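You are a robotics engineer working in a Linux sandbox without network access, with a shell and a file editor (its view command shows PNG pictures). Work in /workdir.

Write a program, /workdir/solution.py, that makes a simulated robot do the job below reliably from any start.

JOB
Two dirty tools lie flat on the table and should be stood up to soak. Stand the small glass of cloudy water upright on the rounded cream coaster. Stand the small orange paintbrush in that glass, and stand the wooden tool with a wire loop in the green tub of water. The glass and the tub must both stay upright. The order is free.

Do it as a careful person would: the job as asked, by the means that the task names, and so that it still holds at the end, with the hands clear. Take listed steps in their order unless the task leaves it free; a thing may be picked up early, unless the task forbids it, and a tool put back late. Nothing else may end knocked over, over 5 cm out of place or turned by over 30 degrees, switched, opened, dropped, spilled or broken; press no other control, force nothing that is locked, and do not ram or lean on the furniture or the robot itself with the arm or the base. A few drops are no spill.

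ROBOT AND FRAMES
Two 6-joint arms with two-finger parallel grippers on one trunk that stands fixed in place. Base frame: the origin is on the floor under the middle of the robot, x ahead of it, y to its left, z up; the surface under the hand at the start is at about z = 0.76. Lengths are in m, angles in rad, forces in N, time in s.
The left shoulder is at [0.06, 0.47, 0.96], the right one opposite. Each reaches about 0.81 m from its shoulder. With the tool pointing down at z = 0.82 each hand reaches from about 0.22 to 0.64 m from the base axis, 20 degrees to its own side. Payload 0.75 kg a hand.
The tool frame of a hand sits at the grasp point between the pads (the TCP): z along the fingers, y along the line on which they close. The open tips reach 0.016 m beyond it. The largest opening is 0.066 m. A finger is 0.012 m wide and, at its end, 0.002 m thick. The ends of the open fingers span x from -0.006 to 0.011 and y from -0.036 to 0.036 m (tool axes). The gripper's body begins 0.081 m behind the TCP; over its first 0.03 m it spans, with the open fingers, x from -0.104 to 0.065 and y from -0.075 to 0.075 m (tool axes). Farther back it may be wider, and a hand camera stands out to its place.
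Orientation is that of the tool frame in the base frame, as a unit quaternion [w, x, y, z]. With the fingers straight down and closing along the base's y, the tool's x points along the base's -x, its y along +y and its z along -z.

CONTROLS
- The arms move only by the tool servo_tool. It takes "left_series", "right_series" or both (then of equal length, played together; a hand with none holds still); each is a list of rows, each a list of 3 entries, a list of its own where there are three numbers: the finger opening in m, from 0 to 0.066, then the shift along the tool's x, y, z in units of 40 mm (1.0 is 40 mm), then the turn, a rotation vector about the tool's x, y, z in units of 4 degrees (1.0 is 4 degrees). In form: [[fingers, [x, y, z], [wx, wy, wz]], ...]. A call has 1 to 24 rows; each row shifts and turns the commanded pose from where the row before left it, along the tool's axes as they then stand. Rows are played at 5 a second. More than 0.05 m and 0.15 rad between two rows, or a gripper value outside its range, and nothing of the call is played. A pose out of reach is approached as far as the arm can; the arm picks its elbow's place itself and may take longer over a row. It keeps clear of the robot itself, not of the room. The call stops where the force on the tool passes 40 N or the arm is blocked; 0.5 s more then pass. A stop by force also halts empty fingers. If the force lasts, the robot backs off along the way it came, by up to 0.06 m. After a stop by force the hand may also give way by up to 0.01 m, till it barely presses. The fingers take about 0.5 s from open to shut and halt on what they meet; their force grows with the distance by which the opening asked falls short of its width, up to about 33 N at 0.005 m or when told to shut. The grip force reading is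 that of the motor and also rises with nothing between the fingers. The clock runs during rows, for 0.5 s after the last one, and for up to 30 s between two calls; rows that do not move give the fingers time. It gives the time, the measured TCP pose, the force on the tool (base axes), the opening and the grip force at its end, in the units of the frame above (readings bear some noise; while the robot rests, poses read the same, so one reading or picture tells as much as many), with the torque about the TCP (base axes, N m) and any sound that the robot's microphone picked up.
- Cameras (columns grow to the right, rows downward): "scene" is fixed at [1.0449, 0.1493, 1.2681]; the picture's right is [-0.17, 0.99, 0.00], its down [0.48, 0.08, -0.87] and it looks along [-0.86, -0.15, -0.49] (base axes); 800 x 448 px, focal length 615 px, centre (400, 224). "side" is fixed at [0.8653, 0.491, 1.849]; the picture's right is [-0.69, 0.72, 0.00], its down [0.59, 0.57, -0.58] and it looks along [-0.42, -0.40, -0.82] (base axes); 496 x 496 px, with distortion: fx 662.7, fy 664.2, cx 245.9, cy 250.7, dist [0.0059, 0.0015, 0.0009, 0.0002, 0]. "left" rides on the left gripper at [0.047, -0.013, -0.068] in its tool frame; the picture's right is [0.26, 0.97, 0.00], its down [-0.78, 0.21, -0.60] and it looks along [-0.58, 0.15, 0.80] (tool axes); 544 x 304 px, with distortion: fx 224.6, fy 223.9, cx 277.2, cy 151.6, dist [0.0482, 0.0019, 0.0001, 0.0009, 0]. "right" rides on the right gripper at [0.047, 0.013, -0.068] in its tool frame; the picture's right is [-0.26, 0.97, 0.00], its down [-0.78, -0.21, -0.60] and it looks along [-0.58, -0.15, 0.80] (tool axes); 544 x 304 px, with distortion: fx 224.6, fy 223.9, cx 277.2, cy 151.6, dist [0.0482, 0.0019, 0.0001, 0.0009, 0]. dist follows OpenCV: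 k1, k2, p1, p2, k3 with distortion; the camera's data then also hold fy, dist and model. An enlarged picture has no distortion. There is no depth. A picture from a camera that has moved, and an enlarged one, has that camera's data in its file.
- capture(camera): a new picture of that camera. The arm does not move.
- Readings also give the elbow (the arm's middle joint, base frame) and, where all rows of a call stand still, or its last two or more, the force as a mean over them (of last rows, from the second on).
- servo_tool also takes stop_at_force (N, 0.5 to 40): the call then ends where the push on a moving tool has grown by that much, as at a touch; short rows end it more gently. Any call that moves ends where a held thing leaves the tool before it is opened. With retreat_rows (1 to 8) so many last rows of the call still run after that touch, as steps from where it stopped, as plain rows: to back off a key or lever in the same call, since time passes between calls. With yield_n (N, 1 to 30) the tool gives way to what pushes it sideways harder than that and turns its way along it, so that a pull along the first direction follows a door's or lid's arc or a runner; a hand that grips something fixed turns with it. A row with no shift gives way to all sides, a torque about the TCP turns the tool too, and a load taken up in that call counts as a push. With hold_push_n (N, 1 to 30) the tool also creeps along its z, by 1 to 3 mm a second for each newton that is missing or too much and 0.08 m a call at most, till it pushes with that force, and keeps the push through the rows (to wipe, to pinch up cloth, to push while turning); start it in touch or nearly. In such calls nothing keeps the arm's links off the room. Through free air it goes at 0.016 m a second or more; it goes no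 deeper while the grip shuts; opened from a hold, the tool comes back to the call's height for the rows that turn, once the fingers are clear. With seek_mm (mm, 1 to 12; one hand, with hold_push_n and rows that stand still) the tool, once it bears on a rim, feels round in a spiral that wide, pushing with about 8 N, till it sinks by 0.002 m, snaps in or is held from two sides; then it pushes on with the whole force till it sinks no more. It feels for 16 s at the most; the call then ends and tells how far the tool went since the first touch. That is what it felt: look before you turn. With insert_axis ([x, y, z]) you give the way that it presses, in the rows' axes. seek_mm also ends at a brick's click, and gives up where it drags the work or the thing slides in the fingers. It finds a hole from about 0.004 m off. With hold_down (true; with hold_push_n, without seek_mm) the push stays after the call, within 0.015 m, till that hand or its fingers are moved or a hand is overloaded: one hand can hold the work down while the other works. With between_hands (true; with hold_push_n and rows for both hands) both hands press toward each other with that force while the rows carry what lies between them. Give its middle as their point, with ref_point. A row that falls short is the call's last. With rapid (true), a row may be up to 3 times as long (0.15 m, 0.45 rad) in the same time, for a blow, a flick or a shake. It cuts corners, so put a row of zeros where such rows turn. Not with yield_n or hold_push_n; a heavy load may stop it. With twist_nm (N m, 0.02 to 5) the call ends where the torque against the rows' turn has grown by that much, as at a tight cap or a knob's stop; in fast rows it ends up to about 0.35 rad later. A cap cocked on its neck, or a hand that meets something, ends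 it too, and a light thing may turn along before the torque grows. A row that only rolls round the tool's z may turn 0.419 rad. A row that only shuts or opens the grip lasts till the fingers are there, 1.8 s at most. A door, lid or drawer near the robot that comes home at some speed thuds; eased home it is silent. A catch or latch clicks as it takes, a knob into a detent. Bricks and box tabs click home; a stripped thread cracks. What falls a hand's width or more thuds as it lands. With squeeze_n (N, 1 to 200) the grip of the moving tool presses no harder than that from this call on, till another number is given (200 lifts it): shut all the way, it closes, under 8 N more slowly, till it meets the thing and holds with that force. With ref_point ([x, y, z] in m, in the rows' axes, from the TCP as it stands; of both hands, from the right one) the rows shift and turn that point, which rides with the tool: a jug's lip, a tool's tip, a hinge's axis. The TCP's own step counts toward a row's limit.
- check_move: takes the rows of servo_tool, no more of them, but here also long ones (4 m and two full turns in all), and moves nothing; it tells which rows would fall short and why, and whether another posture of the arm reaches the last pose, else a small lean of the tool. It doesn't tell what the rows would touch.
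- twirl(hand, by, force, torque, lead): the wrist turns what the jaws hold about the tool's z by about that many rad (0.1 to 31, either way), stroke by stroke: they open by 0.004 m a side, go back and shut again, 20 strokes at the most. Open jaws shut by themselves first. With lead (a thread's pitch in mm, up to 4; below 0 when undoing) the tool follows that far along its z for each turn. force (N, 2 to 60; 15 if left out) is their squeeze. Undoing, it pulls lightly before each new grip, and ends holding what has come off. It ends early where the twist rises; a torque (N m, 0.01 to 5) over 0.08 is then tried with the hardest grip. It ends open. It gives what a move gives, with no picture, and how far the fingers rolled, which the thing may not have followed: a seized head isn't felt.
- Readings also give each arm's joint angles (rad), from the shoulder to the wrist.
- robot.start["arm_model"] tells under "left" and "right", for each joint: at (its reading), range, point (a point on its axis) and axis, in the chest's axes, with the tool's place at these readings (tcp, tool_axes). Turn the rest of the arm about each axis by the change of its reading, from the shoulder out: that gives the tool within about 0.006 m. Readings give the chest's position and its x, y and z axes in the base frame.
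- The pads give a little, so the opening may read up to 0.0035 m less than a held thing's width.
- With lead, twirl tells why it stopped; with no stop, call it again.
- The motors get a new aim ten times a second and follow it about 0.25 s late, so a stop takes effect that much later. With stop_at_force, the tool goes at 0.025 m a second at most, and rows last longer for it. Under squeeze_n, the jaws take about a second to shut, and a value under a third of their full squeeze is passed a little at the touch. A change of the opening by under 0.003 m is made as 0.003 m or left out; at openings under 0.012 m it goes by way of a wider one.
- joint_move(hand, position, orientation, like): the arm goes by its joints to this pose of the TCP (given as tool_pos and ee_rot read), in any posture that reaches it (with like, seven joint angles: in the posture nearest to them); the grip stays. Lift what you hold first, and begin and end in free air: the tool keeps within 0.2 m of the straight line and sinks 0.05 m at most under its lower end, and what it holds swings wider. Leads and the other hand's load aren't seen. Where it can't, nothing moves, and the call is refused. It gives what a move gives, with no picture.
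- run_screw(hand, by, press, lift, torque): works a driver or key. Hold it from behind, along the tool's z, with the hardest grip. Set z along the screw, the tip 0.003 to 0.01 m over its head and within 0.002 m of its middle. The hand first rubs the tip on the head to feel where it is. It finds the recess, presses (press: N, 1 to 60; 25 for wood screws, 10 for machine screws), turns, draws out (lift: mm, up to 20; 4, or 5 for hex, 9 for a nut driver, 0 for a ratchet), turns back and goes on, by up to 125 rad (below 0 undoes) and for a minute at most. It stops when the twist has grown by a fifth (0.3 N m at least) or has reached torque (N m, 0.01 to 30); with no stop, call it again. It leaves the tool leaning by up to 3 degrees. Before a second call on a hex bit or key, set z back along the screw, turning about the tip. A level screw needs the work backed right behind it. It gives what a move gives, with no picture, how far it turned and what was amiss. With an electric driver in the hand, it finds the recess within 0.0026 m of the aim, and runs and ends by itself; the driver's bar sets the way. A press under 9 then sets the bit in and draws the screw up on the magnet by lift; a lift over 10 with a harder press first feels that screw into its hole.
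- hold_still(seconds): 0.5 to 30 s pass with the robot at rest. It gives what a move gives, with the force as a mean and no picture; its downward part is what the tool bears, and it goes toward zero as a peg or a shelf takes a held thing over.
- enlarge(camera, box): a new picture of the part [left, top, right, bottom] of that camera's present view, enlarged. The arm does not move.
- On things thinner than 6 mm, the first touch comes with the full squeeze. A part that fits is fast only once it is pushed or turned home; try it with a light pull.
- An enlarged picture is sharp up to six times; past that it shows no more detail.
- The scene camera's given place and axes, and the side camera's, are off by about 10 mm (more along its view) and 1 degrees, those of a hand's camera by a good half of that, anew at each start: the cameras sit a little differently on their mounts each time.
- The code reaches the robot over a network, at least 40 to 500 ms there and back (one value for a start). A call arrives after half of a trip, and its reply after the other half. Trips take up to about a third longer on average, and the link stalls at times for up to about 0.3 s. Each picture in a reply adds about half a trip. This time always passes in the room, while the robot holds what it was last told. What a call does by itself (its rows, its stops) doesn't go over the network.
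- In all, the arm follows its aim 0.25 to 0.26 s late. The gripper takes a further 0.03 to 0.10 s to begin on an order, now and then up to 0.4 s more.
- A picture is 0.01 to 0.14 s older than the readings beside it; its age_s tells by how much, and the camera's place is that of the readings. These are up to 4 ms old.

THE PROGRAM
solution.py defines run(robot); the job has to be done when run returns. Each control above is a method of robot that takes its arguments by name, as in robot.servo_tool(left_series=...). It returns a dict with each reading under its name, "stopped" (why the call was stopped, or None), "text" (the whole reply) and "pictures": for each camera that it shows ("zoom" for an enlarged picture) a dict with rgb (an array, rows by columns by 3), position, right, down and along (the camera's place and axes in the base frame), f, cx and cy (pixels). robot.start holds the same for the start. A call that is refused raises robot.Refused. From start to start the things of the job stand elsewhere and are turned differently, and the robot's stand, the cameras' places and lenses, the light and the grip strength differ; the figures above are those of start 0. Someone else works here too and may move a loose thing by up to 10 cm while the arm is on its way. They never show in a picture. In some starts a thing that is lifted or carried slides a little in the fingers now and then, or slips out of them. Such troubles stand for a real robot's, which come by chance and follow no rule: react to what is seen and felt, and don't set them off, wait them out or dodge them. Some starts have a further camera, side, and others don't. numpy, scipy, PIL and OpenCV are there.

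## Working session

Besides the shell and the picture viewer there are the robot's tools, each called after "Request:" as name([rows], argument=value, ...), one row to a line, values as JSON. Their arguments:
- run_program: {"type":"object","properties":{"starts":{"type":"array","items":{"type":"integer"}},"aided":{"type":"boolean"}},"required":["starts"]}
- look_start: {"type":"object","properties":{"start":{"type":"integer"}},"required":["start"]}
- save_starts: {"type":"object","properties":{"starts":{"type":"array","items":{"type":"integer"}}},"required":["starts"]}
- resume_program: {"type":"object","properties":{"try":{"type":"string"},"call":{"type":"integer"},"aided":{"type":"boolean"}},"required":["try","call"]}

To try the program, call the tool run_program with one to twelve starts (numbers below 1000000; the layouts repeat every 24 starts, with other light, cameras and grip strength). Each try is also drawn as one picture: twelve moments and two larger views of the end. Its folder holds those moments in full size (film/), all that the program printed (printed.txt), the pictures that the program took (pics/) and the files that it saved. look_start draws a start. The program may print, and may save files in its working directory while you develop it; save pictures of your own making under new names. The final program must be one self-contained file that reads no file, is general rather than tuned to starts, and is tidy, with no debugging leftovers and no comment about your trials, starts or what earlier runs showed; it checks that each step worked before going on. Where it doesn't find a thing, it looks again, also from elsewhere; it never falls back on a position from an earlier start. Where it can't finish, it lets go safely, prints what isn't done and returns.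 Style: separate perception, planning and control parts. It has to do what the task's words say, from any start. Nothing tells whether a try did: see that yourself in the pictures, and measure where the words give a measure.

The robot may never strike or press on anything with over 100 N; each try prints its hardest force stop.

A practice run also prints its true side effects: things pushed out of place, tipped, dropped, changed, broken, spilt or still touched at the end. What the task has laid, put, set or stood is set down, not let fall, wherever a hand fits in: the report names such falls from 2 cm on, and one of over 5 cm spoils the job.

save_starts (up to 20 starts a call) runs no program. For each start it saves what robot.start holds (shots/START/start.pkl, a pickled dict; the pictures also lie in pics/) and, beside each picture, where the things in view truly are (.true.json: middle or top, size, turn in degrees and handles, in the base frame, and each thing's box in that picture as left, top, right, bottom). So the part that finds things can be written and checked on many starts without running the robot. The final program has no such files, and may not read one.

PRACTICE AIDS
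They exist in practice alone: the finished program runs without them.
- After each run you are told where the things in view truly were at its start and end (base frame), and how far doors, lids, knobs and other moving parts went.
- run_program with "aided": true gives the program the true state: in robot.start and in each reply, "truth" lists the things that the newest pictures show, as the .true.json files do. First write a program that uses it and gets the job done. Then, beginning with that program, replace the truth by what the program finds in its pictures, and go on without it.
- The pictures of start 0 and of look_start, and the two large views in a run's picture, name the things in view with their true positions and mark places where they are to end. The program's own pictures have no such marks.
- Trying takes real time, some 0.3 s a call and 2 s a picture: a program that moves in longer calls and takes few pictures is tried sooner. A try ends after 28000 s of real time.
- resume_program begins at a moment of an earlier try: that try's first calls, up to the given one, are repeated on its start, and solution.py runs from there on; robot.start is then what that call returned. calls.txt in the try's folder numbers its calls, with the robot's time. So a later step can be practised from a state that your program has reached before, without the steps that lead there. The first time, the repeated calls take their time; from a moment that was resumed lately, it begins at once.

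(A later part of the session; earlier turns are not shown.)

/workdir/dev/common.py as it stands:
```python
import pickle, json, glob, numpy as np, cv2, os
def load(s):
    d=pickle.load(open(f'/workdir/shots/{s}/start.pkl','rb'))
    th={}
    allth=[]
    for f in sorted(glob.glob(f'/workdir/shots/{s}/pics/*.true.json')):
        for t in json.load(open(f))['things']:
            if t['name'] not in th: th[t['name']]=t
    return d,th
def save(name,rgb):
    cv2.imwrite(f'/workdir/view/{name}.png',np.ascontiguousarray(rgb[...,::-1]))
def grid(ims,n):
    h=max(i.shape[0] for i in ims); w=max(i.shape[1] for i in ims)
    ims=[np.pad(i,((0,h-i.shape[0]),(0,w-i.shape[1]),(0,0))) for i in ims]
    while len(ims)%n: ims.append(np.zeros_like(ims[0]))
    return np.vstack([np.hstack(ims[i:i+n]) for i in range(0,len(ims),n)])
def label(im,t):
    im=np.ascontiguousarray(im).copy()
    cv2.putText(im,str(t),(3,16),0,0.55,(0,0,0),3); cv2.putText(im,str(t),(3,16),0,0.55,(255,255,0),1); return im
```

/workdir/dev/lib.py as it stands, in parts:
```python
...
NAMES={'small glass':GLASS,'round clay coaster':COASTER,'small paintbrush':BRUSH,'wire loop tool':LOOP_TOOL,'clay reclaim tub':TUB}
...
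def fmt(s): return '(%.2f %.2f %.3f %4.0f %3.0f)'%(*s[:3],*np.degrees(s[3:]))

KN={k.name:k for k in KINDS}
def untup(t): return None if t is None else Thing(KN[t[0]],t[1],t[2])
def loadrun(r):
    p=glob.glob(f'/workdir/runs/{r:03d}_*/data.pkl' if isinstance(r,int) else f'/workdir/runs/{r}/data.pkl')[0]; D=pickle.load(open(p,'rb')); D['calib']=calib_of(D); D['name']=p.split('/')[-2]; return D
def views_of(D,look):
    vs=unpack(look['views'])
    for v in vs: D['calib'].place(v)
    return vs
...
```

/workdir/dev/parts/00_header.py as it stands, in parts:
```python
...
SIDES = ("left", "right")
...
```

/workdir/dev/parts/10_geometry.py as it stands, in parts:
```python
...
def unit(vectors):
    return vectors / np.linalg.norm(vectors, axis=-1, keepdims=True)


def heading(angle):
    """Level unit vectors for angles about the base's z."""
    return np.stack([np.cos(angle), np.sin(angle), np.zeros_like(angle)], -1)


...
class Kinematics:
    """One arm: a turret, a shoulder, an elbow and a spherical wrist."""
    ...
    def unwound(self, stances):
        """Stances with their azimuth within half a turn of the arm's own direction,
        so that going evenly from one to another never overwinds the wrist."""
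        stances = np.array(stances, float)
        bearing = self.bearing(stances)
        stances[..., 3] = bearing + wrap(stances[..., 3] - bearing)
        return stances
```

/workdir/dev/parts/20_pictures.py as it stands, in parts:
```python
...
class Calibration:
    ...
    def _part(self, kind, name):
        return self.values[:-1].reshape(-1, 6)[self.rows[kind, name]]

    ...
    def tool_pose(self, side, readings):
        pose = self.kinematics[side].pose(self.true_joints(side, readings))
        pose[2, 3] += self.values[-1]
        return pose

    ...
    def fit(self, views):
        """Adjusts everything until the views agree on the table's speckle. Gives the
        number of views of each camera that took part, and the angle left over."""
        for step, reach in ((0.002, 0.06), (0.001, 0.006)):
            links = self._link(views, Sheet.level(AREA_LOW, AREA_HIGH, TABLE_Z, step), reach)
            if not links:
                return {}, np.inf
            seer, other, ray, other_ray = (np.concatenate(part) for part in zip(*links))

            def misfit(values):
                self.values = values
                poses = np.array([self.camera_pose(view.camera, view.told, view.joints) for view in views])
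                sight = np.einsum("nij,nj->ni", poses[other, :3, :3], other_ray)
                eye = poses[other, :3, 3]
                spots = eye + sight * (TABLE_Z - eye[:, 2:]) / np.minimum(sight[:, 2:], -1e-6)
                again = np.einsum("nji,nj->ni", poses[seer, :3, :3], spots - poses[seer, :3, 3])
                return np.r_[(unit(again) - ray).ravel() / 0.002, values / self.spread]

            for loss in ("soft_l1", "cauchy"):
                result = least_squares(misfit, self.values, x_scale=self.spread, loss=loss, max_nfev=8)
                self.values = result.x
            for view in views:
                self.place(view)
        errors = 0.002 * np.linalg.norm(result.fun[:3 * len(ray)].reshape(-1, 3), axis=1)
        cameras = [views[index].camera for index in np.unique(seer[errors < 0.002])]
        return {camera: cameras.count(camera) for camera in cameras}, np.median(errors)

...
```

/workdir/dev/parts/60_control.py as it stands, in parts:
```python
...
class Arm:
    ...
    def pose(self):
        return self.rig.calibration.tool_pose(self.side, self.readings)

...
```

```bash
cd /workdir/dev; cat > a7.py <<'P'
from lib import *
D=loadrun('010_start0'); E=D['events']; c=D['calib']
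for n,name,k,r in E:
    if 188<=n<=219:
        side=[a for a in k if 'series' in a][0]; h=side.split('_')[0]; rows=k[side]; q=np.array(r[h+'_joint angles'])[Kinematics.REAL_JOINTS]
        print(n,r['time'],h[0],len(rows),np.round(q,2),np.round(c.tool_pose(h,q)[:3,3],3),r[h+'_ft_force'],r[h+'_gripper_width'],[x for x in r['text'].split('\n') if ':' not in x or len(x)>110][:2] if n in(196,217) else '')
D=loadrun('010_start4'); E=D['events']; c=D['calib']; r=E[-1][3]
st={}
for h in SIDES:
    q=np.array(r[h+'_joint angles'])[Kinematics.REAL_JOINTS]; pose=c.tool_pose(h,q); az=np.arctan2(-pose[0,1],pose[1,1]); st[h]=c.kinematics[h].unwound([*pose[:3,3],az,np.arctan2(pose[:3,2]@heading(az),-pose[2,2])]); print(h,fmt(st[h]))
T={KN[t[0]]:untup(t) for t in D['looks'][-1]['things']}; print([(l['what'],l.get('kind'),l['n']) for l in D['looks'][-6:]])
P
python3 a7.py; tail -3 /workdir/runs/010_start4/calls.txt; tail -22 /workdir/runs/010_start4/printed.txt | head -8
```

```text
188 245.2 r 14 [ 0.77  0.33  1.92 -0.    0.89 -1.82] [ 0.337 -0.198  0.836] [-8.1, -9.0, 2.9] 0.0359 
189 246.1 r 1 [ 0.77  0.33  1.92  0.    0.89 -1.82] [ 0.337 -0.197  0.836] [-4.1, -2.9, -2.1] 0.0359 
194 249.8 r 9 [ 0.77  0.45  1.95  0.    0.75 -1.81] [ 0.336 -0.197  0.783] [0.9, -0.5, 5.3] 0.0359 
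195 252.1 r 8 [ 0.78  0.46  1.96  0.    0.72 -1.81] [ 0.335 -0.196  0.776] [2.2, 1.8, 23.4] 0.0368 
196 279.3 r 8 [ 0.78  0.46  1.96 -0.    0.72 -1.81] [ 0.334 -0.198  0.776] [-8.4, -8.2, 22.4] 0.0308 []
197 282.0 r 5 [ 0.78  0.46  1.96 -0.01  0.72 -1.8 ] [ 0.334 -0.198  0.776] [-2.9, -2.5, 0.4] 0.055 
198 284.5 r 9 [ 0.78  0.32  1.93 -0.01  0.9  -1.79] [ 0.333 -0.196  0.836] [0.3, -1.5, -8.6] 0.055 
199 289.8 r 23 [-0.06 -0.41  2.09  0.58  1.34 -1.2 ] [ 0.328 -0.378  1.06 ] [9.2, 0.1, 1.8] 0.055 
200 292.1 r 3 [-0.06 -0.41  2.09  0.58  1.34 -1.19] [ 0.328 -0.378  1.06 ] [-2.8, 1.5, -3.2] 0.066 
201 293.0 r 1 [-0.07 -0.41  2.09  0.59  1.34 -1.2 ] [ 0.328 -0.379  1.061] [5.2, 2.1, 1.4] 0.066 
210 300.8 r 14 [ 0.36  0.    2.07  0.41  1.15 -1.64] [ 0.331 -0.289  0.929] [-10.5, -6.3, 0.0] 0.0357 
211 304.2 r 14 [ 0.71  0.44  1.9   0.15  0.88 -1.98] [ 0.334 -0.198  0.8  ] [-8.1, -8.7, 3.3] 0.0357 
212 305.1 r 1 [ 0.72  0.44  1.9   0.15  0.88 -1.98] [ 0.333 -0.197  0.8  ] [1.0, 0.4, -1.9] 0.0357 
217 308.7 r 9 [ 0.71  0.48  1.92  0.17  0.81 -1.99] [ 0.332 -0.199  0.777] [-2.6, -2.3, 4.6] 0.0347 ['stopped in row 8 (right hand): the force on the tool passed its limit at 66 N (the readings are from after the stop); the commanded pose is now the measured one']
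218 311.0 r 5 [ 0.71  0.48  1.93  0.16  0.82 -1.99] [ 0.33  -0.202  0.778] [-1.4, -4.0, 7.0] 0.0573 
219 313.6 r 9 [ 0.7   0.36  1.88  0.14  0.99 -1.97] [ 0.339 -0.203  0.837] [-0.8, 0.4, -8.3] 0.0584 
left (0.32 0.38 1.063  -51  33)
right (0.33 -0.38 1.062   72  34)
[('raised', None, 193), ('hand', None, 200), ('hand', None, 206), ('find', 'tub', 220), ('find', 'wire loop tool', 220), ('find', 'wire loop tool', 236)]
234 303.9 s enlarge
235 304.3 s enlarge
236 304.5 s enlarge
Trying again: no place for the wire loop tool.
d.kind is GLASS else 0.9, opening=opening)
    ~~~~~~~~~~^^^^^^^^^^^^^^^^^^^^^^^^^^^^^^^^^^^^^^^^^^^^^^^^^^^^^^^^^^^^^^^^^^^^^^^^^^^
  File "solution.py", line 892, in follow
    self._play(self._aims(stances))
    ~~~~~~~~~~^^^^^^^^^^^^^^^^^^^^^
  File "solution.py", line 931, in _play
    reply = self.rig.call("servo_tool", **{f"{self.side}_series": rows}, **options)
```

```bash
cd /workdir/dev; python3 - <<'P'
s=open('parts/20_pictures.py').read()
s=s.replace('''            def misfit(values):
                self.values = values''','''            def ray_errors(values):
                self.values = values''')
a=s.index("                return np.r_[(unit(again) - ray)"); b=s.index("            for view in views:\n                self.place")
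s=s[:a]+'''                return unit(again) - ray

            def misfit(values, weights):
                return np.r_[(weights * ray_errors(values)).ravel(), values / self.spread]

            for doubt in doubts:
                errors = np.linalg.norm(ray_errors(self.values), axis=1, keepdims=True)
                weights = 1 / (0.004 * np.hypot(1, errors / doubt))
                self.values = least_squares(misfit, self.values, x_scale=self.spread, max_nfev=3, args=[weights]).x
            errors = np.linalg.norm(ray_errors(self.values.copy()), axis=1)
'''+s[b:]
s=s.replace("for step, reach in ((0.002, 0.06), (0.001, 0.006)):","for step, reach, doubts in ((0.002, 0.06, (0.1, 0.02, 0.006, 0.003)), (0.001, 0.006, (0.003, 0.001, 0.001))):")
s=s.replace("        errors = 0.002 * np.linalg.norm(result.fun[:3 * len(ray)].reshape(-1, 3), axis=1)\n","")
open('parts/20_pictures.py','w').write(s)
P
cat > a8.py <<'P'
from lib import *
import time,sys
np.set_printoptions(precision=1,suppress=True,linewidth=200)
for run in sys.argv[1:]:
    D=loadrun(run); c=D['calib']; c.values[:]=0; vs=views_of(D,D['looks'][0]); t=time.time(); r=c.fit(vs)
    print(run,list(r[0].values()),'%.2f mrad %.0fs'%(r[1]*1e3,time.time()-t),'lift %.1f'%(c.values[-1]*1e3))
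    for s in SIDES: print('  ',s,c._part('joints',s)*1e3,c._part('mount',s)*1e3)
    np.save(f'/workdir/runs/{run}/values.npy',c.values)
    # contact heights and held things against the truth
    E={n:r for n,_,_,r in D['events']}; out=[]
    for l in D['looks']:
        if l['what'] in('raised','lowered'):
            r=E[max(n for n in E if n<=l['n'])]; h=l['side']; pose=c.tool_pose(h,np.array(r[h+'_joint angles'])[Kinematics.REAL_JOINTS]); hold=untup(l['hold'])
            T=l['truth'][[n for n,k in NAMES.items() if k is hold.kind][0]]
            out.append('%s%s %.1f'%(hold.kind.name[0],h[0],((T['centre']-pose[:3,3])@pose[:3,1])*1e3))
    print('   y of held middle:',', '.join(out))
P
sed -i "s#D\['calib'\]=calib_of(D);#D['calib']=calib_of(D); f=p.replace('data.pkl','values.npy'); D['calib'].values=np.load(f) if os.path.exists(f) else D['calib'].values;#" lib.py
(python3 a8.py 008_start3 010_start0 010_start1 > /tmp/o1 2>&1 &  python3 a8.py 010_start2 010_start4 > /tmp/o2 2>&1; wait); cat /tmp/o1 /tmp/o2
```

```text
008_start3 [1, 1, 7, 7] 0.62 mrad 9s lift -1.6
   left [ -5.9   0.1  -5.   22.5 -18.8  53.8] [ 4.8  2.7 -4.7 10.1  0.8 -0.5]
   right [ 10.2  -1.2   1.8 -36.8 -20.3  33.4] [-0.9  1.3 -6.2  6.4 -3.7 -1.5]
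   y of held middle: gr 4.7, gr 4.3, wl -1.5, wl 1.2, pr 4.0, pr -2.0
010_start0 [1, 1, 7, 7] 0.77 mrad 8s lift -0.5
   left [  3.5   2.8  -3.8 -26.3  25.8   0. ] [ 0.1  0.5  1.6  3.9 -1.7  0.6]
   right [ 6.8  4.5 -5.8  0.2 -4.3  0.4] [ 0.3 -2.4 -8.1  7.1  5.5  8.5]
   y of held middle: gr -2.6, gr -2.5, pr -3.1, pr -1.4
010_start1 [1, 1, 7, 7] 0.72 mrad 5s lift -0.3
   left [-26.6  -6.2   6.9  41.7  17.7   2.8] [ 5.   0.4 -4.5 -7.6  2.5  1.7]
   right [ 25.7   2.3  -2.2 -42.3 -30.3  44.3] [-0.1  2.3 -5.1  4.7  4.2  3.6]
   y of held middle: gr -0.9, gr -1.1, pr 0.6, pr 0.1, wl 1.5, wl 4.2
010_start2 [1, 1, 7, 7] 0.63 mrad 10s lift -1.9
   left [ 13.2   1.3  -4.2 -37.1   8.6 -25.4] [ 4.7 -3.5  9.1 -8.1 -5.8 -3. ]
   right [ -2.6  -1.9   0.5   7.7   0.5 -43.2] [ 2.9 -1.3 -6.2  4.1  7.3  2.9]
   y of held middle: gl 0.5, gl -0.2, wr -0.3, pr -0.1, pr -0.1
010_start4 [1, 1, 7, 7] 0.73 mrad 8s lift 1.4
   left [ -7.8   1.3   1.4  12.3  42.5 -13.2] [-4.7 -3.  -4.5 -0.2 -0.1  3.1]
   right [  2.6  -6.7  15.    0.6   4.6 -26. ] [ 1.2 -0.6  7.1  4.4 -3.9 -5.5]
   y of held middle: gr -3.9, gr -5.0, pr -4.2, pr -4.5, wr -4.3
```

```bash
cd /workdir/dev; ls; wc -l parts/*.py *.py; cat build.sh; cat parts/00_header.py parts/10_geometry.py parts/15_bodies.py
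```

```text
a1.py
a2.py
a3.py
a4.py
a5.py
a6.py
a7.py
a8.py
build.sh
check.py
clutter3.pkl
common.py
e1.py
e2.py
e3.py
e4.py
e5.py
explib.py
kin0.pkl
kin2.pkl
kin4.pkl
lib.py
p1.py
parts
recorder.py
stub.py
vals.py
   18 parts/00_header.py
  162 parts/10_geometry.py
   99 parts/15_bodies.py
  252 parts/20_pictures.py
   50 parts/35_clutter.py
  250 parts/50_planning.py
  131 parts/60_control.py
  207 parts/70_job.py
   15 a1.py
   52 a2.py
   31 a3.py
   29 a4.py
   16 a5.py
   11 a6.py
   11 a7.py
   16 a8.py
   23 check.py
   19 common.py
   24 e1.py
   37 e2.py
   23 e3.py
   34 e4.py
   27 e5.py
   72 explib.py
   67 lib.py
   20 p1.py
   66 recorder.py
    9 stub.py
    1 vals.py
 1772 total
#!/bin/bash
# build.sh [extra files]: parts + extras -> solution.py
cd /workdir/dev; python3 - "$@" <<'P'
import sys,glob
open('/workdir/solution.py','w').write('\n\n\n'.join(open(f).read().strip('\n') for f in sorted(glob.glob('parts/*.py'))+sys.argv[1:])+'\n')
P
python3 -m py_compile /workdir/solution.py; rm -rf /workdir/__pycache__
python3 check.py
from dataclasses import dataclass, replace

import cv2
import numpy as np
from scipy import ndimage
from scipy.optimize import least_squares
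from scipy.spatial.transform import Rotation

SIDES = ("left", "right")
TABLE_Z = 0.76
AREA_LOW, AREA_HIGH = np.array([0.16, -0.44]), np.array([0.80, 0.40])
WIDE_OPEN = 0.066
MIN_DETAIL = 250
MIN_MATCHES = 10


class Setback(Exception):
    """A step did not work; the robot has to look again and plan anew."""
# =============================================================================
# Geometry
# =============================================================================

def rigid(rotation, position):
    """A 4x4 pose from a rotation matrix and a position."""
    pose = np.eye(4)
    pose[:3, :3], pose[:3, 3] = rotation, position
    return pose


def carry(pose, points):
    """Points given in the frame `pose`, expressed in its parent frame."""
    return np.asarray(points) @ pose[:3, :3].T + pose[:3, 3]


def nudged(pose, change):
    """`pose` shifted by change[:3] and turned about its own origin by change[3:]."""
    return rigid(cv2.Rodrigues(np.array(change[3:6], float))[0] @ pose[:3, :3],
                 pose[:3, 3] + change[:3])


def pose_change(old, new):
    """The inverse of `nudged`: the shift and rotation vector from old to new."""
    turn = Rotation.from_matrix(new[:3, :3] @ old[:3, :3].T).as_rotvec()
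    return np.r_[new[:3, 3] - old[:3, 3], turn]


def unit(vectors):
    return vectors / np.linalg.norm(vectors, axis=-1, keepdims=True)


def heading(angle):
    """Level unit vectors for angles about the base's z."""
    return np.stack([np.cos(angle), np.sin(angle), np.zeros_like(angle)], -1)


def wrap(angle):
    return (angle + np.pi) % (2 * np.pi) - np.pi


def ring(radius, height, count):
    return radius * heading(np.arange(count) * 2 * np.pi / count) + [0, 0, height]


def lattice(*axes):
    """Every combination of the values along the given axes, one to a row."""
    return np.stack(np.meshgrid(*axes, indexing="ij"), -1).reshape(-1, len(axes))


def padded(points, margin):
    """Points whose convex hull is larger by about `margin` all round."""
    return (points[:, None] + margin * np.r_[np.eye(3), -np.eye(3)]).reshape(-1, 3)


class Sheet:
    """A pixel grid laid on a plane in space."""

    def __init__(self, origin, col_axis, row_axis, size, step):
        self.origin, self.step = np.array(origin, float), step
        self.axes = np.array([col_axis, row_axis], float)
        self.size = tuple(int(round(side / step)) for side in size)

    @classmethod
    def level(cls, low, high, z, step):
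        """The level rectangle between two corners; columns along x, rows along y."""
        return cls([low[0], low[1], z], [1, 0, 0], [0, 1, 0], np.subtract(high, low)[:2], step)

    def points(self, pixels):
        return self.origin + self.step * np.asarray(pixels) @ self.axes

    def pixels(self, points):
        return (np.asarray(points) - self.origin) @ self.axes.T / self.step

    def grid(self):
        """The place of every pixel, as rows by columns by 3."""
        return self.points(np.stack(np.meshgrid(*map(np.arange, self.size)), -1))


def about(axis, angles):
    """Rotation matrices about the base's y (axis 1) or z (axis 2)."""
    angles = np.asarray(angles, float)
    i, j = (axis + 1) % 3, (axis + 2) % 3
    matrix = np.zeros(angles.shape + (3, 3))
    matrix[..., axis, axis] = 1
    matrix[..., i, i] = matrix[..., j, j] = np.cos(angles)
    matrix[..., j, i], matrix[..., i, j] = np.sin(angles), -np.sin(angles)
    return matrix


def stance_axes(stance):
    """The tool's axes for stances. A stance is (x, y, z, azimuth, tilt): the jaws
    close along a level line, the hand's camera faces the azimuth, and the fingers
    lean that way from straight down by the tilt."""
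    stance = np.asarray(stance)
    return about(2, stance[..., 3]) @ about(1, np.pi - stance[..., 4])


def stance_pose(stance):
    return rigid(stance_axes(stance), stance[:3])


class Kinematics:
    """One arm: a turret, a shoulder, an elbow and a spherical wrist."""

    REAL_JOINTS = [0, 1, 3, 4, 5, 6]

    def __init__(self, model, chest):
        points, angles = np.array(model["point"]), model["at"]
        self.sense = np.sign(model["axis"][0][2])
        self.shoulder = points[1] + np.round(chest, 3)
        upper = points[3] - points[1]
        self.upper = np.linalg.norm(upper)
        self.crook = np.arctan2(np.hypot(*upper[:2]), upper[2]) - angles[1]
        self.fore = np.linalg.norm(points[5] - points[3])
        self.hand = np.linalg.norm(model["tcp"] - points[5])
        self.limits = np.array(model["range"])[self.REAL_JOINTS]
        # One posture throughout: the elbow bent and up, the wrist never straight or flipped.
        self.limits[2, 0], self.limits[3], self.limits[4, 0] = self.crook + 0.2, (-1.9, 1.9), 0.2

    def chain(self, joints):
        """The elbow, the wrist and the tool's axes for joint angles."""
        turret, lift, bend, roll, pitch, twist = np.moveaxis(np.asarray(joints), -1, 0)
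        plane = about(2, self.sense * turret)
        elbow = self.shoulder + self.upper * (plane @ about(1, lift + self.crook))[..., 2]
        forearm = plane @ about(1, lift + bend)
        axes = forearm @ about(2, self.sense * roll) @ about(1, pitch) @ about(2, self.sense * twist)
        return elbow, elbow + self.fore * forearm[..., 2], axes

    def pose(self, joints):
        _, wrist, axes = self.chain(joints)
        return rigid(axes, wrist + self.hand * axes[:, 2])

    def joints(self, stances):
        """The joint angles for stances, and by how much they stay inside their limits."""
        stances = np.asarray(stances, float)
        axes = stance_axes(stances)
        x, y, z = np.moveaxis(stances[..., :3] - self.hand * axes[..., 2] - self.shoulder, -1, 0)
        cosine = (x * x + y * y + z * z - self.upper ** 2 - self.fore ** 2) / (2 * self.upper * self.fore)
        bend = np.arccos(np.clip(cosine, -1, 1))
        lift = (np.arctan2(np.hypot(x, y), z)
                - np.arctan2(self.fore * np.sin(bend), self.upper + self.fore * np.cos(bend)))
        turret = np.arctan2(y, x)
        rest = np.swapaxes(about(2, turret) @ about(1, lift + bend), -1, -2) @ axes
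        joints = np.stack([self.sense * turret, lift - self.crook, bend + self.crook,
                           self.sense * np.arctan2(rest[..., 1, 2], rest[..., 0, 2]),
                           np.arccos(np.clip(rest[..., 2, 2], -1, 1)),
                           self.sense * np.arctan2(rest[..., 2, 1], -rest[..., 2, 0])], -1)
        return joints, np.minimum(joints - self.limits[:, 0], self.limits[:, 1] - joints).min(-1)

    def bearing(self, points):
        """The azimuth of points as seen from the shoulder."""
        offset = np.asarray(points)[..., :2] - self.shoulder[:2]
        return np.arctan2(offset[..., 1], offset[..., 0])

    def unwound(self, stances):
        """Stances with their azimuth within half a turn of the arm's own direction,
        so that going evenly from one to another never overwinds the wrist."""
        stances = np.array(stances, float)
        bearing = self.bearing(stances)
        stances[..., 3] = bearing + wrap(stances[..., 3] - bearing)
        return stances
# =============================================================================
# The things and the robot's own shape
# =============================================================================

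@dataclass(frozen=True)
class Kind:
    """A thing of the job, seen as a cylinder. A vessel's axis runs up from its foot,
    a tool's from its dirty end to the end of its handle."""
    name: str
    length: float
    radius: float
    grips: tuple = ()       # where along the axis it may be held
    floor: float = 0.0      # a vessel's inner floor over its foot
    foot_radius: float = 0.0


GLASS = Kind("glass", 0.050, 0.0225, grips=(0.031,), floor=0.005, foot_radius=0.0205)
TUB = Kind("tub", 0.065, 0.045, floor=0.004, foot_radius=0.039)
COASTER = Kind("coaster", 0.008, 0.036, foot_radius=0.036)
BRUSH = Kind("paintbrush", 0.087, 0.0027, grips=(0.072, 0.050))
LOOP_TOOL = Kind("wire loop tool", 0.144, 0.006, grips=(0.115, 0.078))
KINDS = (TUB, COASTER, GLASS, LOOP_TOOL, BRUSH)
TOOLS = (BRUSH, LOOP_TOOL)
WALL = 0.002
GOALS = {GLASS: COASTER, LOOP_TOOL: TUB, BRUSH: GLASS}


@dataclass
class Thing:
    """A thing at its place, in the base frame or, if it is held, in the tool frame."""
    kind: Kind
    base: np.ndarray
    axis: np.ndarray

    @classmethod
    def between(cls, start, end, radius):
        """A plain cylinder."""
        return cls(Kind("cylinder", np.linalg.norm(end - start), radius), start, unit(end - start))

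    def at(self, distance):
        return self.base + np.multiply.outer(distance, self.axis)

    @property
    def middle(self):
        return self.at(self.kind.length / 2)

    def carried(self, pose):
        return Thing(self.kind, carry(pose, self.base), pose[:3, :3] @ self.axis)

    def distance(self, points):
        offset = points - self.middle
        along = offset @ self.axis
        across = np.sqrt(np.maximum(np.einsum("...i,...i", offset, offset) - along ** 2, 0))
        return box_distance(across - self.kind.radius, abs(along) - self.kind.length / 2)

    def surface(self):
        """Points on the cylinder."""
        first = unit(np.cross(self.axis, np.eye(3)[np.argmin(abs(self.axis))]))
        slim = self.kind in TOOLS
        hoop = ring(self.kind.radius, 0, 3 if slim else 12) @ [first, np.cross(self.axis, first), self.axis]
        return (self.at(np.linspace(0, self.kind.length, 7 if slim else 2))[:, None] + hoop).reshape(-1, 3)


def box_distance(*beyond):
    """The signed distance from a box, given how far a point lies beyond each pair of faces."""
    beyond = np.array(beyond)
    return np.linalg.norm(np.maximum(beyond, 0), axis=0) + np.minimum(beyond.max(0), 0)


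# Parts of a hand, each between two cross-sections (z, x from, x to, y from, y to).
LINK_RADIUS = 0.035
FINGERTIP, FINGERTIP_HALF_WIDTH = 0.016, 0.005
FINGER_PARTS = [((FINGERTIP, -0.005, 0.005, 0, 0.002), (-0.040, -0.027, 0.027, 0, 0.024)),
                ((-0.040, -0.027, 0.027, 0, 0.024), (-0.081, -0.020, 0.020, 0, 0.028))]
BODY_PARTS = [((-0.078, -0.025, 0.025, -0.076, 0.076), (-0.112, -0.035, 0.035, -0.076, 0.076)),
              ((-0.112, -0.032, 0.032, -0.03, 0.03), (-0.235, -0.035, 0.035, -0.035, 0.035)),
              ((-0.096, -0.102, -0.055, -0.025, 0.025), (-0.150, -0.108, -0.03, -0.025, 0.025)),
              ((-0.066, 0.035, 0.06, -0.028, 0.028), (-0.096, 0.03, 0.068, -0.028, 0.028))]


def part_points(part, spacing):
    """Points along the outlines of a part's cross-sections, at most `spacing` apart."""
    ends = np.array(part)
    points = []
    for z, x0, x1, y0, y1 in np.linspace(*ends, 1 + int(np.ceil(np.ptp(ends[:, 0]) / spacing))):
        xs, ys = (np.linspace(a, b, 1 + int(np.ceil((b - a) / spacing))) for a, b in ((x0, x1), (y0, y1)))
        points += [(x, y, z) for x in xs for y in ys if x in (x0, x1) or y in (y0, y1)]
    return np.array(points)


def finger_points(opening, spacing):
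    """The points of each part of both fingers."""
    return [(part_points(part, spacing) + [0, opening / 2, 0]) * [1, sign, 1]
            for part in FINGER_PARTS for sign in (1, -1)]


def body_points(spacing):
    """The points of each other part of a hand."""
    return [part_points(part, spacing) for part in BODY_PARTS]
```

```bash
cd /workdir/dev; cat parts/20_pictures.py parts/35_clutter.py
```

```text
# =============================================================================
# Perception: pictures, and calibration on the speckle of the table top
# =============================================================================

def blur(image, sigma):
    return cv2.GaussianBlur(image, (0, 0), sigma)


def local_mean(image, weight, sigma):
    """A Gaussian mean of `image` that counts each pixel by `weight`."""
    if image.ndim == 3:
        return blur(image * weight[..., None], sigma) / (blur(weight, sigma)[..., None] + 1e-6)
    return blur(image * weight, sigma) / (blur(weight, sigma) + 1e-6)


def told_pose(data):
    """The pose of a camera as its picture's data give it."""
    axes = np.array([data["right"], data["down"], data["along"]]).T
    return rigid(Rotation.from_matrix(axes).as_matrix(), data["position"])


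def zoom_boxes(lens, points, detail):
    """Overlapping parts of a camera's view that, enlarged, show the points (given in
    its frame) with about `detail` pixels per metre."""
    size = np.array(lens["rgb"].shape[1::-1], float)
    points = points[points[:, 2] > 0.02]
    spots = lens["f"] * points[:, :2] / points[:, 2:] + [lens["cx"], lens["cy"]]
    shown = ((spots > 0) & (spots < size)).all(1)
    if shown.sum() < 3:
        return []
    low, high = np.maximum(spots[shown].min(0) - 4, 0), np.minimum(spots[shown].max(0) + 4, size)
    tile = size / np.clip(detail * np.median(points[shown, 2]) / lens["f"], 1, 6)
    counts = np.maximum(np.ceil((high - low) / tile - 0.25), 1).astype(int)
    tile = (high - low) / (counts - 0.15 * (counts - 1))
    corners = low + 0.85 * tile * lattice(range(counts[0]), range(counts[1]))
    return [[*corner.tolist(), *np.minimum(corner + tile, size).tolist()] for corner in corners
            if ((spots[shown] > corner) & (spots[shown] < corner + tile)).all(1).any()]


def lens_matrix(f, cx, cy):
    return np.array([[f, 0, cx - 0.5], [0, f, cy - 0.5], [0, 0, 1.0]])


def stitch(tiles):
    """Joins enlarged pictures taken from one place, evening out their exposure.
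    Gives the picture, the mask of its filled pixels and its lens."""
    f = max(tile["f"] for tile in tiles)
    corners = np.array([(np.array([(0, 0), tile["rgb"].shape[1::-1]]) - [tile["cx"], tile["cy"]]) * f / tile["f"]
                        for tile in tiles])
    low, high = corners.min((0, 1)), corners.max((0, 1))
    lens, size = lens_matrix(f, *-low), tuple(np.ceil(high - low).astype(int))
    image, filled = np.zeros(size[::-1] + (3,), np.float32), np.zeros(size[::-1], bool)
    for tile in tiles:
        warp = (lens @ np.linalg.inv(lens_matrix(tile["f"], tile["cx"], tile["cy"])))[:2]
        colours = np.ascontiguousarray(tile["rgb"][..., :3])
        inside = cv2.warpAffine((colours.max(2) > 0).astype(np.float32), warp, size) > 0.99
        colours = cv2.warpAffine(colours, warp, size).astype(np.float32)
        shared = inside & filled
        if shared.sum() > 100:
            colours *= (image[shared].mean() + 1) / (colours[shared].mean() + 1)
        image[inside & ~filled] = colours[inside & ~filled]
        filled |= inside
    return image, filled, lens


class View:
    """What one camera saw from one place."""

    def __init__(self, camera, tiles, joints, openings):
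        self.camera = camera
        self.told = told_pose(tiles[-1])    # the camera's pose by the readings: x right, y down, z along
        self.pose = self.told               # its true pose, as far as known
        self.joints, self.openings = joints, openings
        self.image, self.filled, self.lens = stitch(tiles)
        self.clear = self.filled            # the pixels that the robot itself doesn't cover

    def local(self, points):
        return carry(np.linalg.inv(self.pose), points)

    def pixels(self, points):
        spots = self.local(points) @ self.lens.T
        return spots[..., :2] / np.maximum(spots[..., 2:], 1e-6)

    def mask_of(self, shapes):
        """The pixels covered by convex shapes, each given by its points."""
        mask = np.zeros(self.filled.shape, np.uint8)
        for points in shapes:
            points = points[self.local(points)[:, 2] > 0.01]
            if len(points) > 2:
                cv2.fillConvexPoly(mask, cv2.convexHull(np.round(self.pixels(points)).astype(np.int32)), 1)
        return mask > 0

    def flatten(self, sheet):
        """The view as if painted on the sheet: its colours, and its pixels per
        metre there (zero where it shows nothing of the sheet)."""
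        to_camera = np.c_[self.pose[:3, :3].T @ sheet.axes.T * sheet.step, self.local(sheet.origin)]
        warp = self.lens @ to_camera
        flags = cv2.INTER_LINEAR | cv2.WARP_INVERSE_MAP
        cols, rows = (np.arange(n, dtype=np.float32) for n in sheet.size)
        depth = to_camera[2, 0] * cols + to_camera[2, 1] * rows[:, None] + to_camera[2, 2]
        inside = cv2.warpPerspective(self.clear * np.uint8(255), warp, sheet.size, flags=flags) == 255
        inside &= depth > 0.02
        detail = np.sqrt(abs(np.linalg.det(warp)) / np.maximum(depth, 0.02) ** 3) / sheet.step
        excess = np.median(detail[inside]) * sheet.step if inside.any() else 0
        colours = blur(self.image, 0.4 * excess) if excess > 1.3 else self.image
        return cv2.warpPerspective(colours, warp, sheet.size, flags=flags), (detail * inside).astype(np.float32)

    def speckle(self, sheet):
        """The fine pattern of light and dark on the sheet, free of lighting and
        exposure, and where it is seen."""
        colours, detail = self.flatten(sheet)
        seen = (detail > MIN_DETAIL).astype(np.float32)
        grey = local_mean(colours.mean(2), seen, max(0.0007 / sheet.step, 0.5))
        level = local_mean(grey, seen, 0.004 / sheet.step)
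        return seen * np.clip((grey - level) / (level + 40), -0.35, 0.35), seen


def match_speckle(pattern, seen, reference, known, sheet, reach, most=40):
    """Where patches of `pattern` lie in `reference`, no farther off than `reach`.
    Gives the two sets of places, without those that break the common warp."""
    half, reach = int(round(0.012 / sheet.step)), int(np.ceil(reach / sheet.step))
    box = (2 * half + 1,) * 2
    usable = cv2.erode((seen > 0).astype(np.uint8), np.ones(box), borderValue=0) > 0
    usable &= (cv2.blur(np.abs(pattern), box) > 0.02) & (known > 0)
    stride = max(half * 2 // 3, int(np.sqrt(usable.sum() / most)))
    here, there = [], []
    for row, col in np.argwhere(usable[::stride, ::stride]) * stride:
        top, left = max(row - half - reach, 0), max(col - half - reach, 0)
        window = reference[top:row + half + reach + 1, left:col + half + reach + 1]
        patch = pattern[row - half:row + half + 1, col - half:col + half + 1]
        fit = cv2.matchTemplate(window, patch, cv2.TM_CCOEFF_NORMED)
        _, peak, _, (c, r) = cv2.minMaxLoc(fit)
        if peak > 0.5 and 0 < r < fit.shape[0] - 1 and 0 < c < fit.shape[1] - 1:
            here.append([col, row])
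            there.append([left + half + c + summit(*fit[r, c - 1:c + 2]),
                          top + half + r + summit(*fit[r - 1:r + 2, c])])
    if len(here) < MIN_MATCHES:
        return None
    here, there = np.array(here, float), np.array(there, float)
    _, agree = cv2.findHomography(here, there, cv2.RANSAC, 1.5)
    if agree is None or agree.sum() < MIN_MATCHES:
        return None
    agree = agree.ravel() > 0
    return sheet.points(here[agree]), sheet.points(there[agree])


def summit(before, at, after):
    """How far from the middle one of three samples their parabola peaks."""
    return 0.5 * (after - before) / max(2 * at - before - after, 1e-6)


class Calibration:
    """What the readings miss: the zero of each joint, how each camera sits on its
    mount, and the robot's height over the table."""

    JOINT_SPREAD = [0.006, 0.006, 0.008, 0.04, 0.04, 0.04]
    HAND_CAMERA_SPREAD = [0.005] * 3 + [0.006] * 3
    FIXED_CAMERA_SPREAD = [0.012] * 3 + [0.015] * 3

    def __init__(self, kinematics, cameras):
        self.kinematics = kinematics
        spreads = {("joints", side): self.JOINT_SPREAD for side in SIDES}
        for camera in cameras:
            spreads["mount", camera] = self.HAND_CAMERA_SPREAD if camera in SIDES else self.FIXED_CAMERA_SPREAD
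        self.rows = {key: row for row, key in enumerate(spreads)}
        self.spread = np.r_[np.ravel(list(spreads.values())), 0.005]
        self.values = np.zeros_like(self.spread)

    def _part(self, kind, name):
        return self.values[:-1].reshape(-1, 6)[self.rows[kind, name]]

    def true_joints(self, side, readings):
        return readings + self._part("joints", side)

    def tool_pose(self, side, readings):
        pose = self.kinematics[side].pose(self.true_joints(side, readings))
        pose[2, 3] += self.values[-1]
        return pose

    def readings_for(self, side, stances):
        """What the joints read when the tool truly is at these stances."""
        joints, _ = self.kinematics[side].joints(np.asarray(stances) - [0, 0, self.values[-1], 0, 0])
        return joints - self._part("joints", side)

    def camera_pose(self, camera, told, joints):
        """A camera's true pose, from its told pose and the readings of both arms."""
        pose = told @ nudged(np.eye(4), self._part("mount", camera))
        if camera in SIDES:
            told_tool = self.kinematics[camera].pose(joints[camera])
            pose = self.tool_pose(camera, joints[camera]) @ np.linalg.inv(told_tool) @ pose
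        return pose

    def arm_shapes(self, side, readings, opening):
        """An arm as convex shapes, each given by its points."""
        kinematics, pose = self.kinematics[side], self.tool_pose(side, readings)
        elbow, wrist, _ = kinematics.chain(self.true_joints(side, readings))
        links = [Thing.between(*ends, LINK_RADIUS).surface() for ends in ((kinematics.shoulder, elbow), (elbow, wrist))]
        return links + [carry(pose, part) for part in finger_points(opening, 0.01) + body_points(0.02)]

    def place(self, view):
        """Gives a view its true pose and marks where the arms block it."""
        view.pose = self.camera_pose(view.camera, view.told, view.joints)
        shapes = []
        for side in SIDES:
            arm = self.arm_shapes(side, view.joints[side], view.openings[side])
            shapes += arm[2:6] if side == view.camera else arm
        view.clear = view.filled & ~view.mask_of(padded(points, 0.003) for points in shapes)

    def fit(self, views):
        """Adjusts everything until the views agree on the table's speckle. Gives the
        number of views of each camera that took part, and the angle left over."""
        for step, reach, doubts in ((0.002, 0.06, (0.1, 0.02, 0.006, 0.003)), (0.001, 0.006, (0.003, 0.001, 0.001))):
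            links = self._link(views, Sheet.level(AREA_LOW, AREA_HIGH, TABLE_Z, step), reach)
            if not links:
                return {}, np.inf
            seer, other, ray, other_ray = (np.concatenate(part) for part in zip(*links))

            def ray_errors(values):
                self.values = values
                poses = np.array([self.camera_pose(view.camera, view.told, view.joints) for view in views])
                sight = np.einsum("nij,nj->ni", poses[other, :3, :3], other_ray)
                eye = poses[other, :3, 3]
                spots = eye + sight * (TABLE_Z - eye[:, 2:]) / np.minimum(sight[:, 2:], -1e-6)
                again = np.einsum("nji,nj->ni", poses[seer, :3, :3], spots - poses[seer, :3, 3])
                return unit(again) - ray

            def misfit(values, weights):
                return np.r_[(weights * ray_errors(values)).ravel(), values / self.spread]

            for doubt in doubts:
                errors = np.linalg.norm(ray_errors(self.values), axis=1, keepdims=True)
                weights = 1 / (0.004 * np.hypot(1, errors / doubt))
                self.values = least_squares(misfit, self.values, x_scale=self.spread, max_nfev=3, args=[weights]).x
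            errors = np.linalg.norm(ray_errors(self.values.copy()), axis=1)
            for view in views:
                self.place(view)
        cameras = [views[index].camera for index in np.unique(seer[errors < 0.002])]
        return {camera: cameras.count(camera) for camera in cameras}, np.median(errors)

    @staticmethod
    def _link(views, sheet, reach):
        """Pairs of rays with which two views see the same spot of the table."""
        speckles = [view.speckle(sheet) for view in views]
        links = []
        for i in range(len(views)):
            for j in range(i):
                spots = match_speckle(*speckles[i], *speckles[j], sheet, reach)
                if spots:
                    first, second = np.full(len(spots[0]), i), np.full(len(spots[0]), j)
                    rays = unit(views[i].local(spots[0])), unit(views[j].local(spots[1]))
                    links += [(first, second, *rays), (second, first, *rays[::-1])]
        return links
class Clutter:
    """What else stands on the table. All space counts as taken that no view has
    looked through onto the table's speckle."""

    CELL, TALLEST = 0.008, 0.15
    SLAB_FRONT, SLAB_TOP = 0.17, 0.83

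    def __init__(self, views, things):
        fine = Sheet.level(AREA_LOW, AREA_HIGH, TABLE_Z, 0.001)
        self.sheet = Sheet.level(AREA_LOW, AREA_HIGH, TABLE_Z, self.CELL)
        cells = self.sheet.grid()
        levels = np.arange(0, 0.3, self.CELL)
        patterns = [view.speckle(fine)[0] for view in views]
        total = sum(patterns)
        free = np.zeros((len(levels),) + cells.shape[:2], bool)
        for view, pattern in zip(views, patterns):
            bare = self._bare(pattern, total - pattern)
            eye = view.pose[:3, 3]
            for layer, level in zip(free, levels[levels < self.TALLEST]):
                beyond = eye + (cells - eye) * (eye[2] - TABLE_Z) / (eye[2] - TABLE_Z - level)
                layer |= cv2.remap(bare, fine.pixels(beyond).astype(np.float32), None, cv2.INTER_NEAREST) > 0
        top = np.zeros(cells.shape[:2], np.uint8)
        outline = cv2.boxPoints(cv2.minAreaRect(np.argwhere(ndimage.binary_opening(free[0], iterations=2))[:, ::-1]))
        cv2.fillConvexPoly(top, np.round(outline).astype(np.int32), 1)
        covered = (top > 0) & ~free[0]
        for thing in things:
            covered &= thing.distance(cells) > 0.02
        covered = ndimage.binary_opening(covered, np.ones((3, 3)))
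        taken = np.logical_and.accumulate(~free, 0) & covered & (levels < self.TALLEST)[:, None, None]
        self.field = (ndimage.distance_transform_edt(~taken) - 0.5) * self.CELL
        self.room = ndimage.distance_transform_edt(np.pad((top > 0) & ~covered, 1))[1:-1, 1:-1] * self.CELL

    @staticmethod
    def _bare(pattern, others):
        power = blur(pattern * pattern, 4)
        agreement = blur(pattern * others, 4) / np.sqrt(power * blur(others * others, 4) + 1e-9)
        alike = agreement > 0.6
        typical = np.percentile(power[alike], 60) if alike.any() else 0
        return ndimage.binary_erosion(alike & (power > 0.15 * typical), np.ones((11, 11))).astype(np.uint8)

    def distance(self, points):
        """From points to the clutter or to the slab that the arms stand on."""
        cols, rows = np.moveaxis(self.sheet.pixels(points), -1, 0)
        height = (points[..., 2] - TABLE_Z) / self.CELL
        clutter = ndimage.map_coordinates(self.field, [height, rows, cols], order=1, mode="nearest")
        return np.minimum(clutter, box_distance(points[..., 0] - self.SLAB_FRONT, points[..., 2] - self.SLAB_TOP))

    def room_at(self, points):
        """How far points lie inside the bare part of the table top."""
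        return ndimage.map_coordinates(self.room, np.moveaxis(self.sheet.pixels(points), -1, 0)[::-1], order=1)
```

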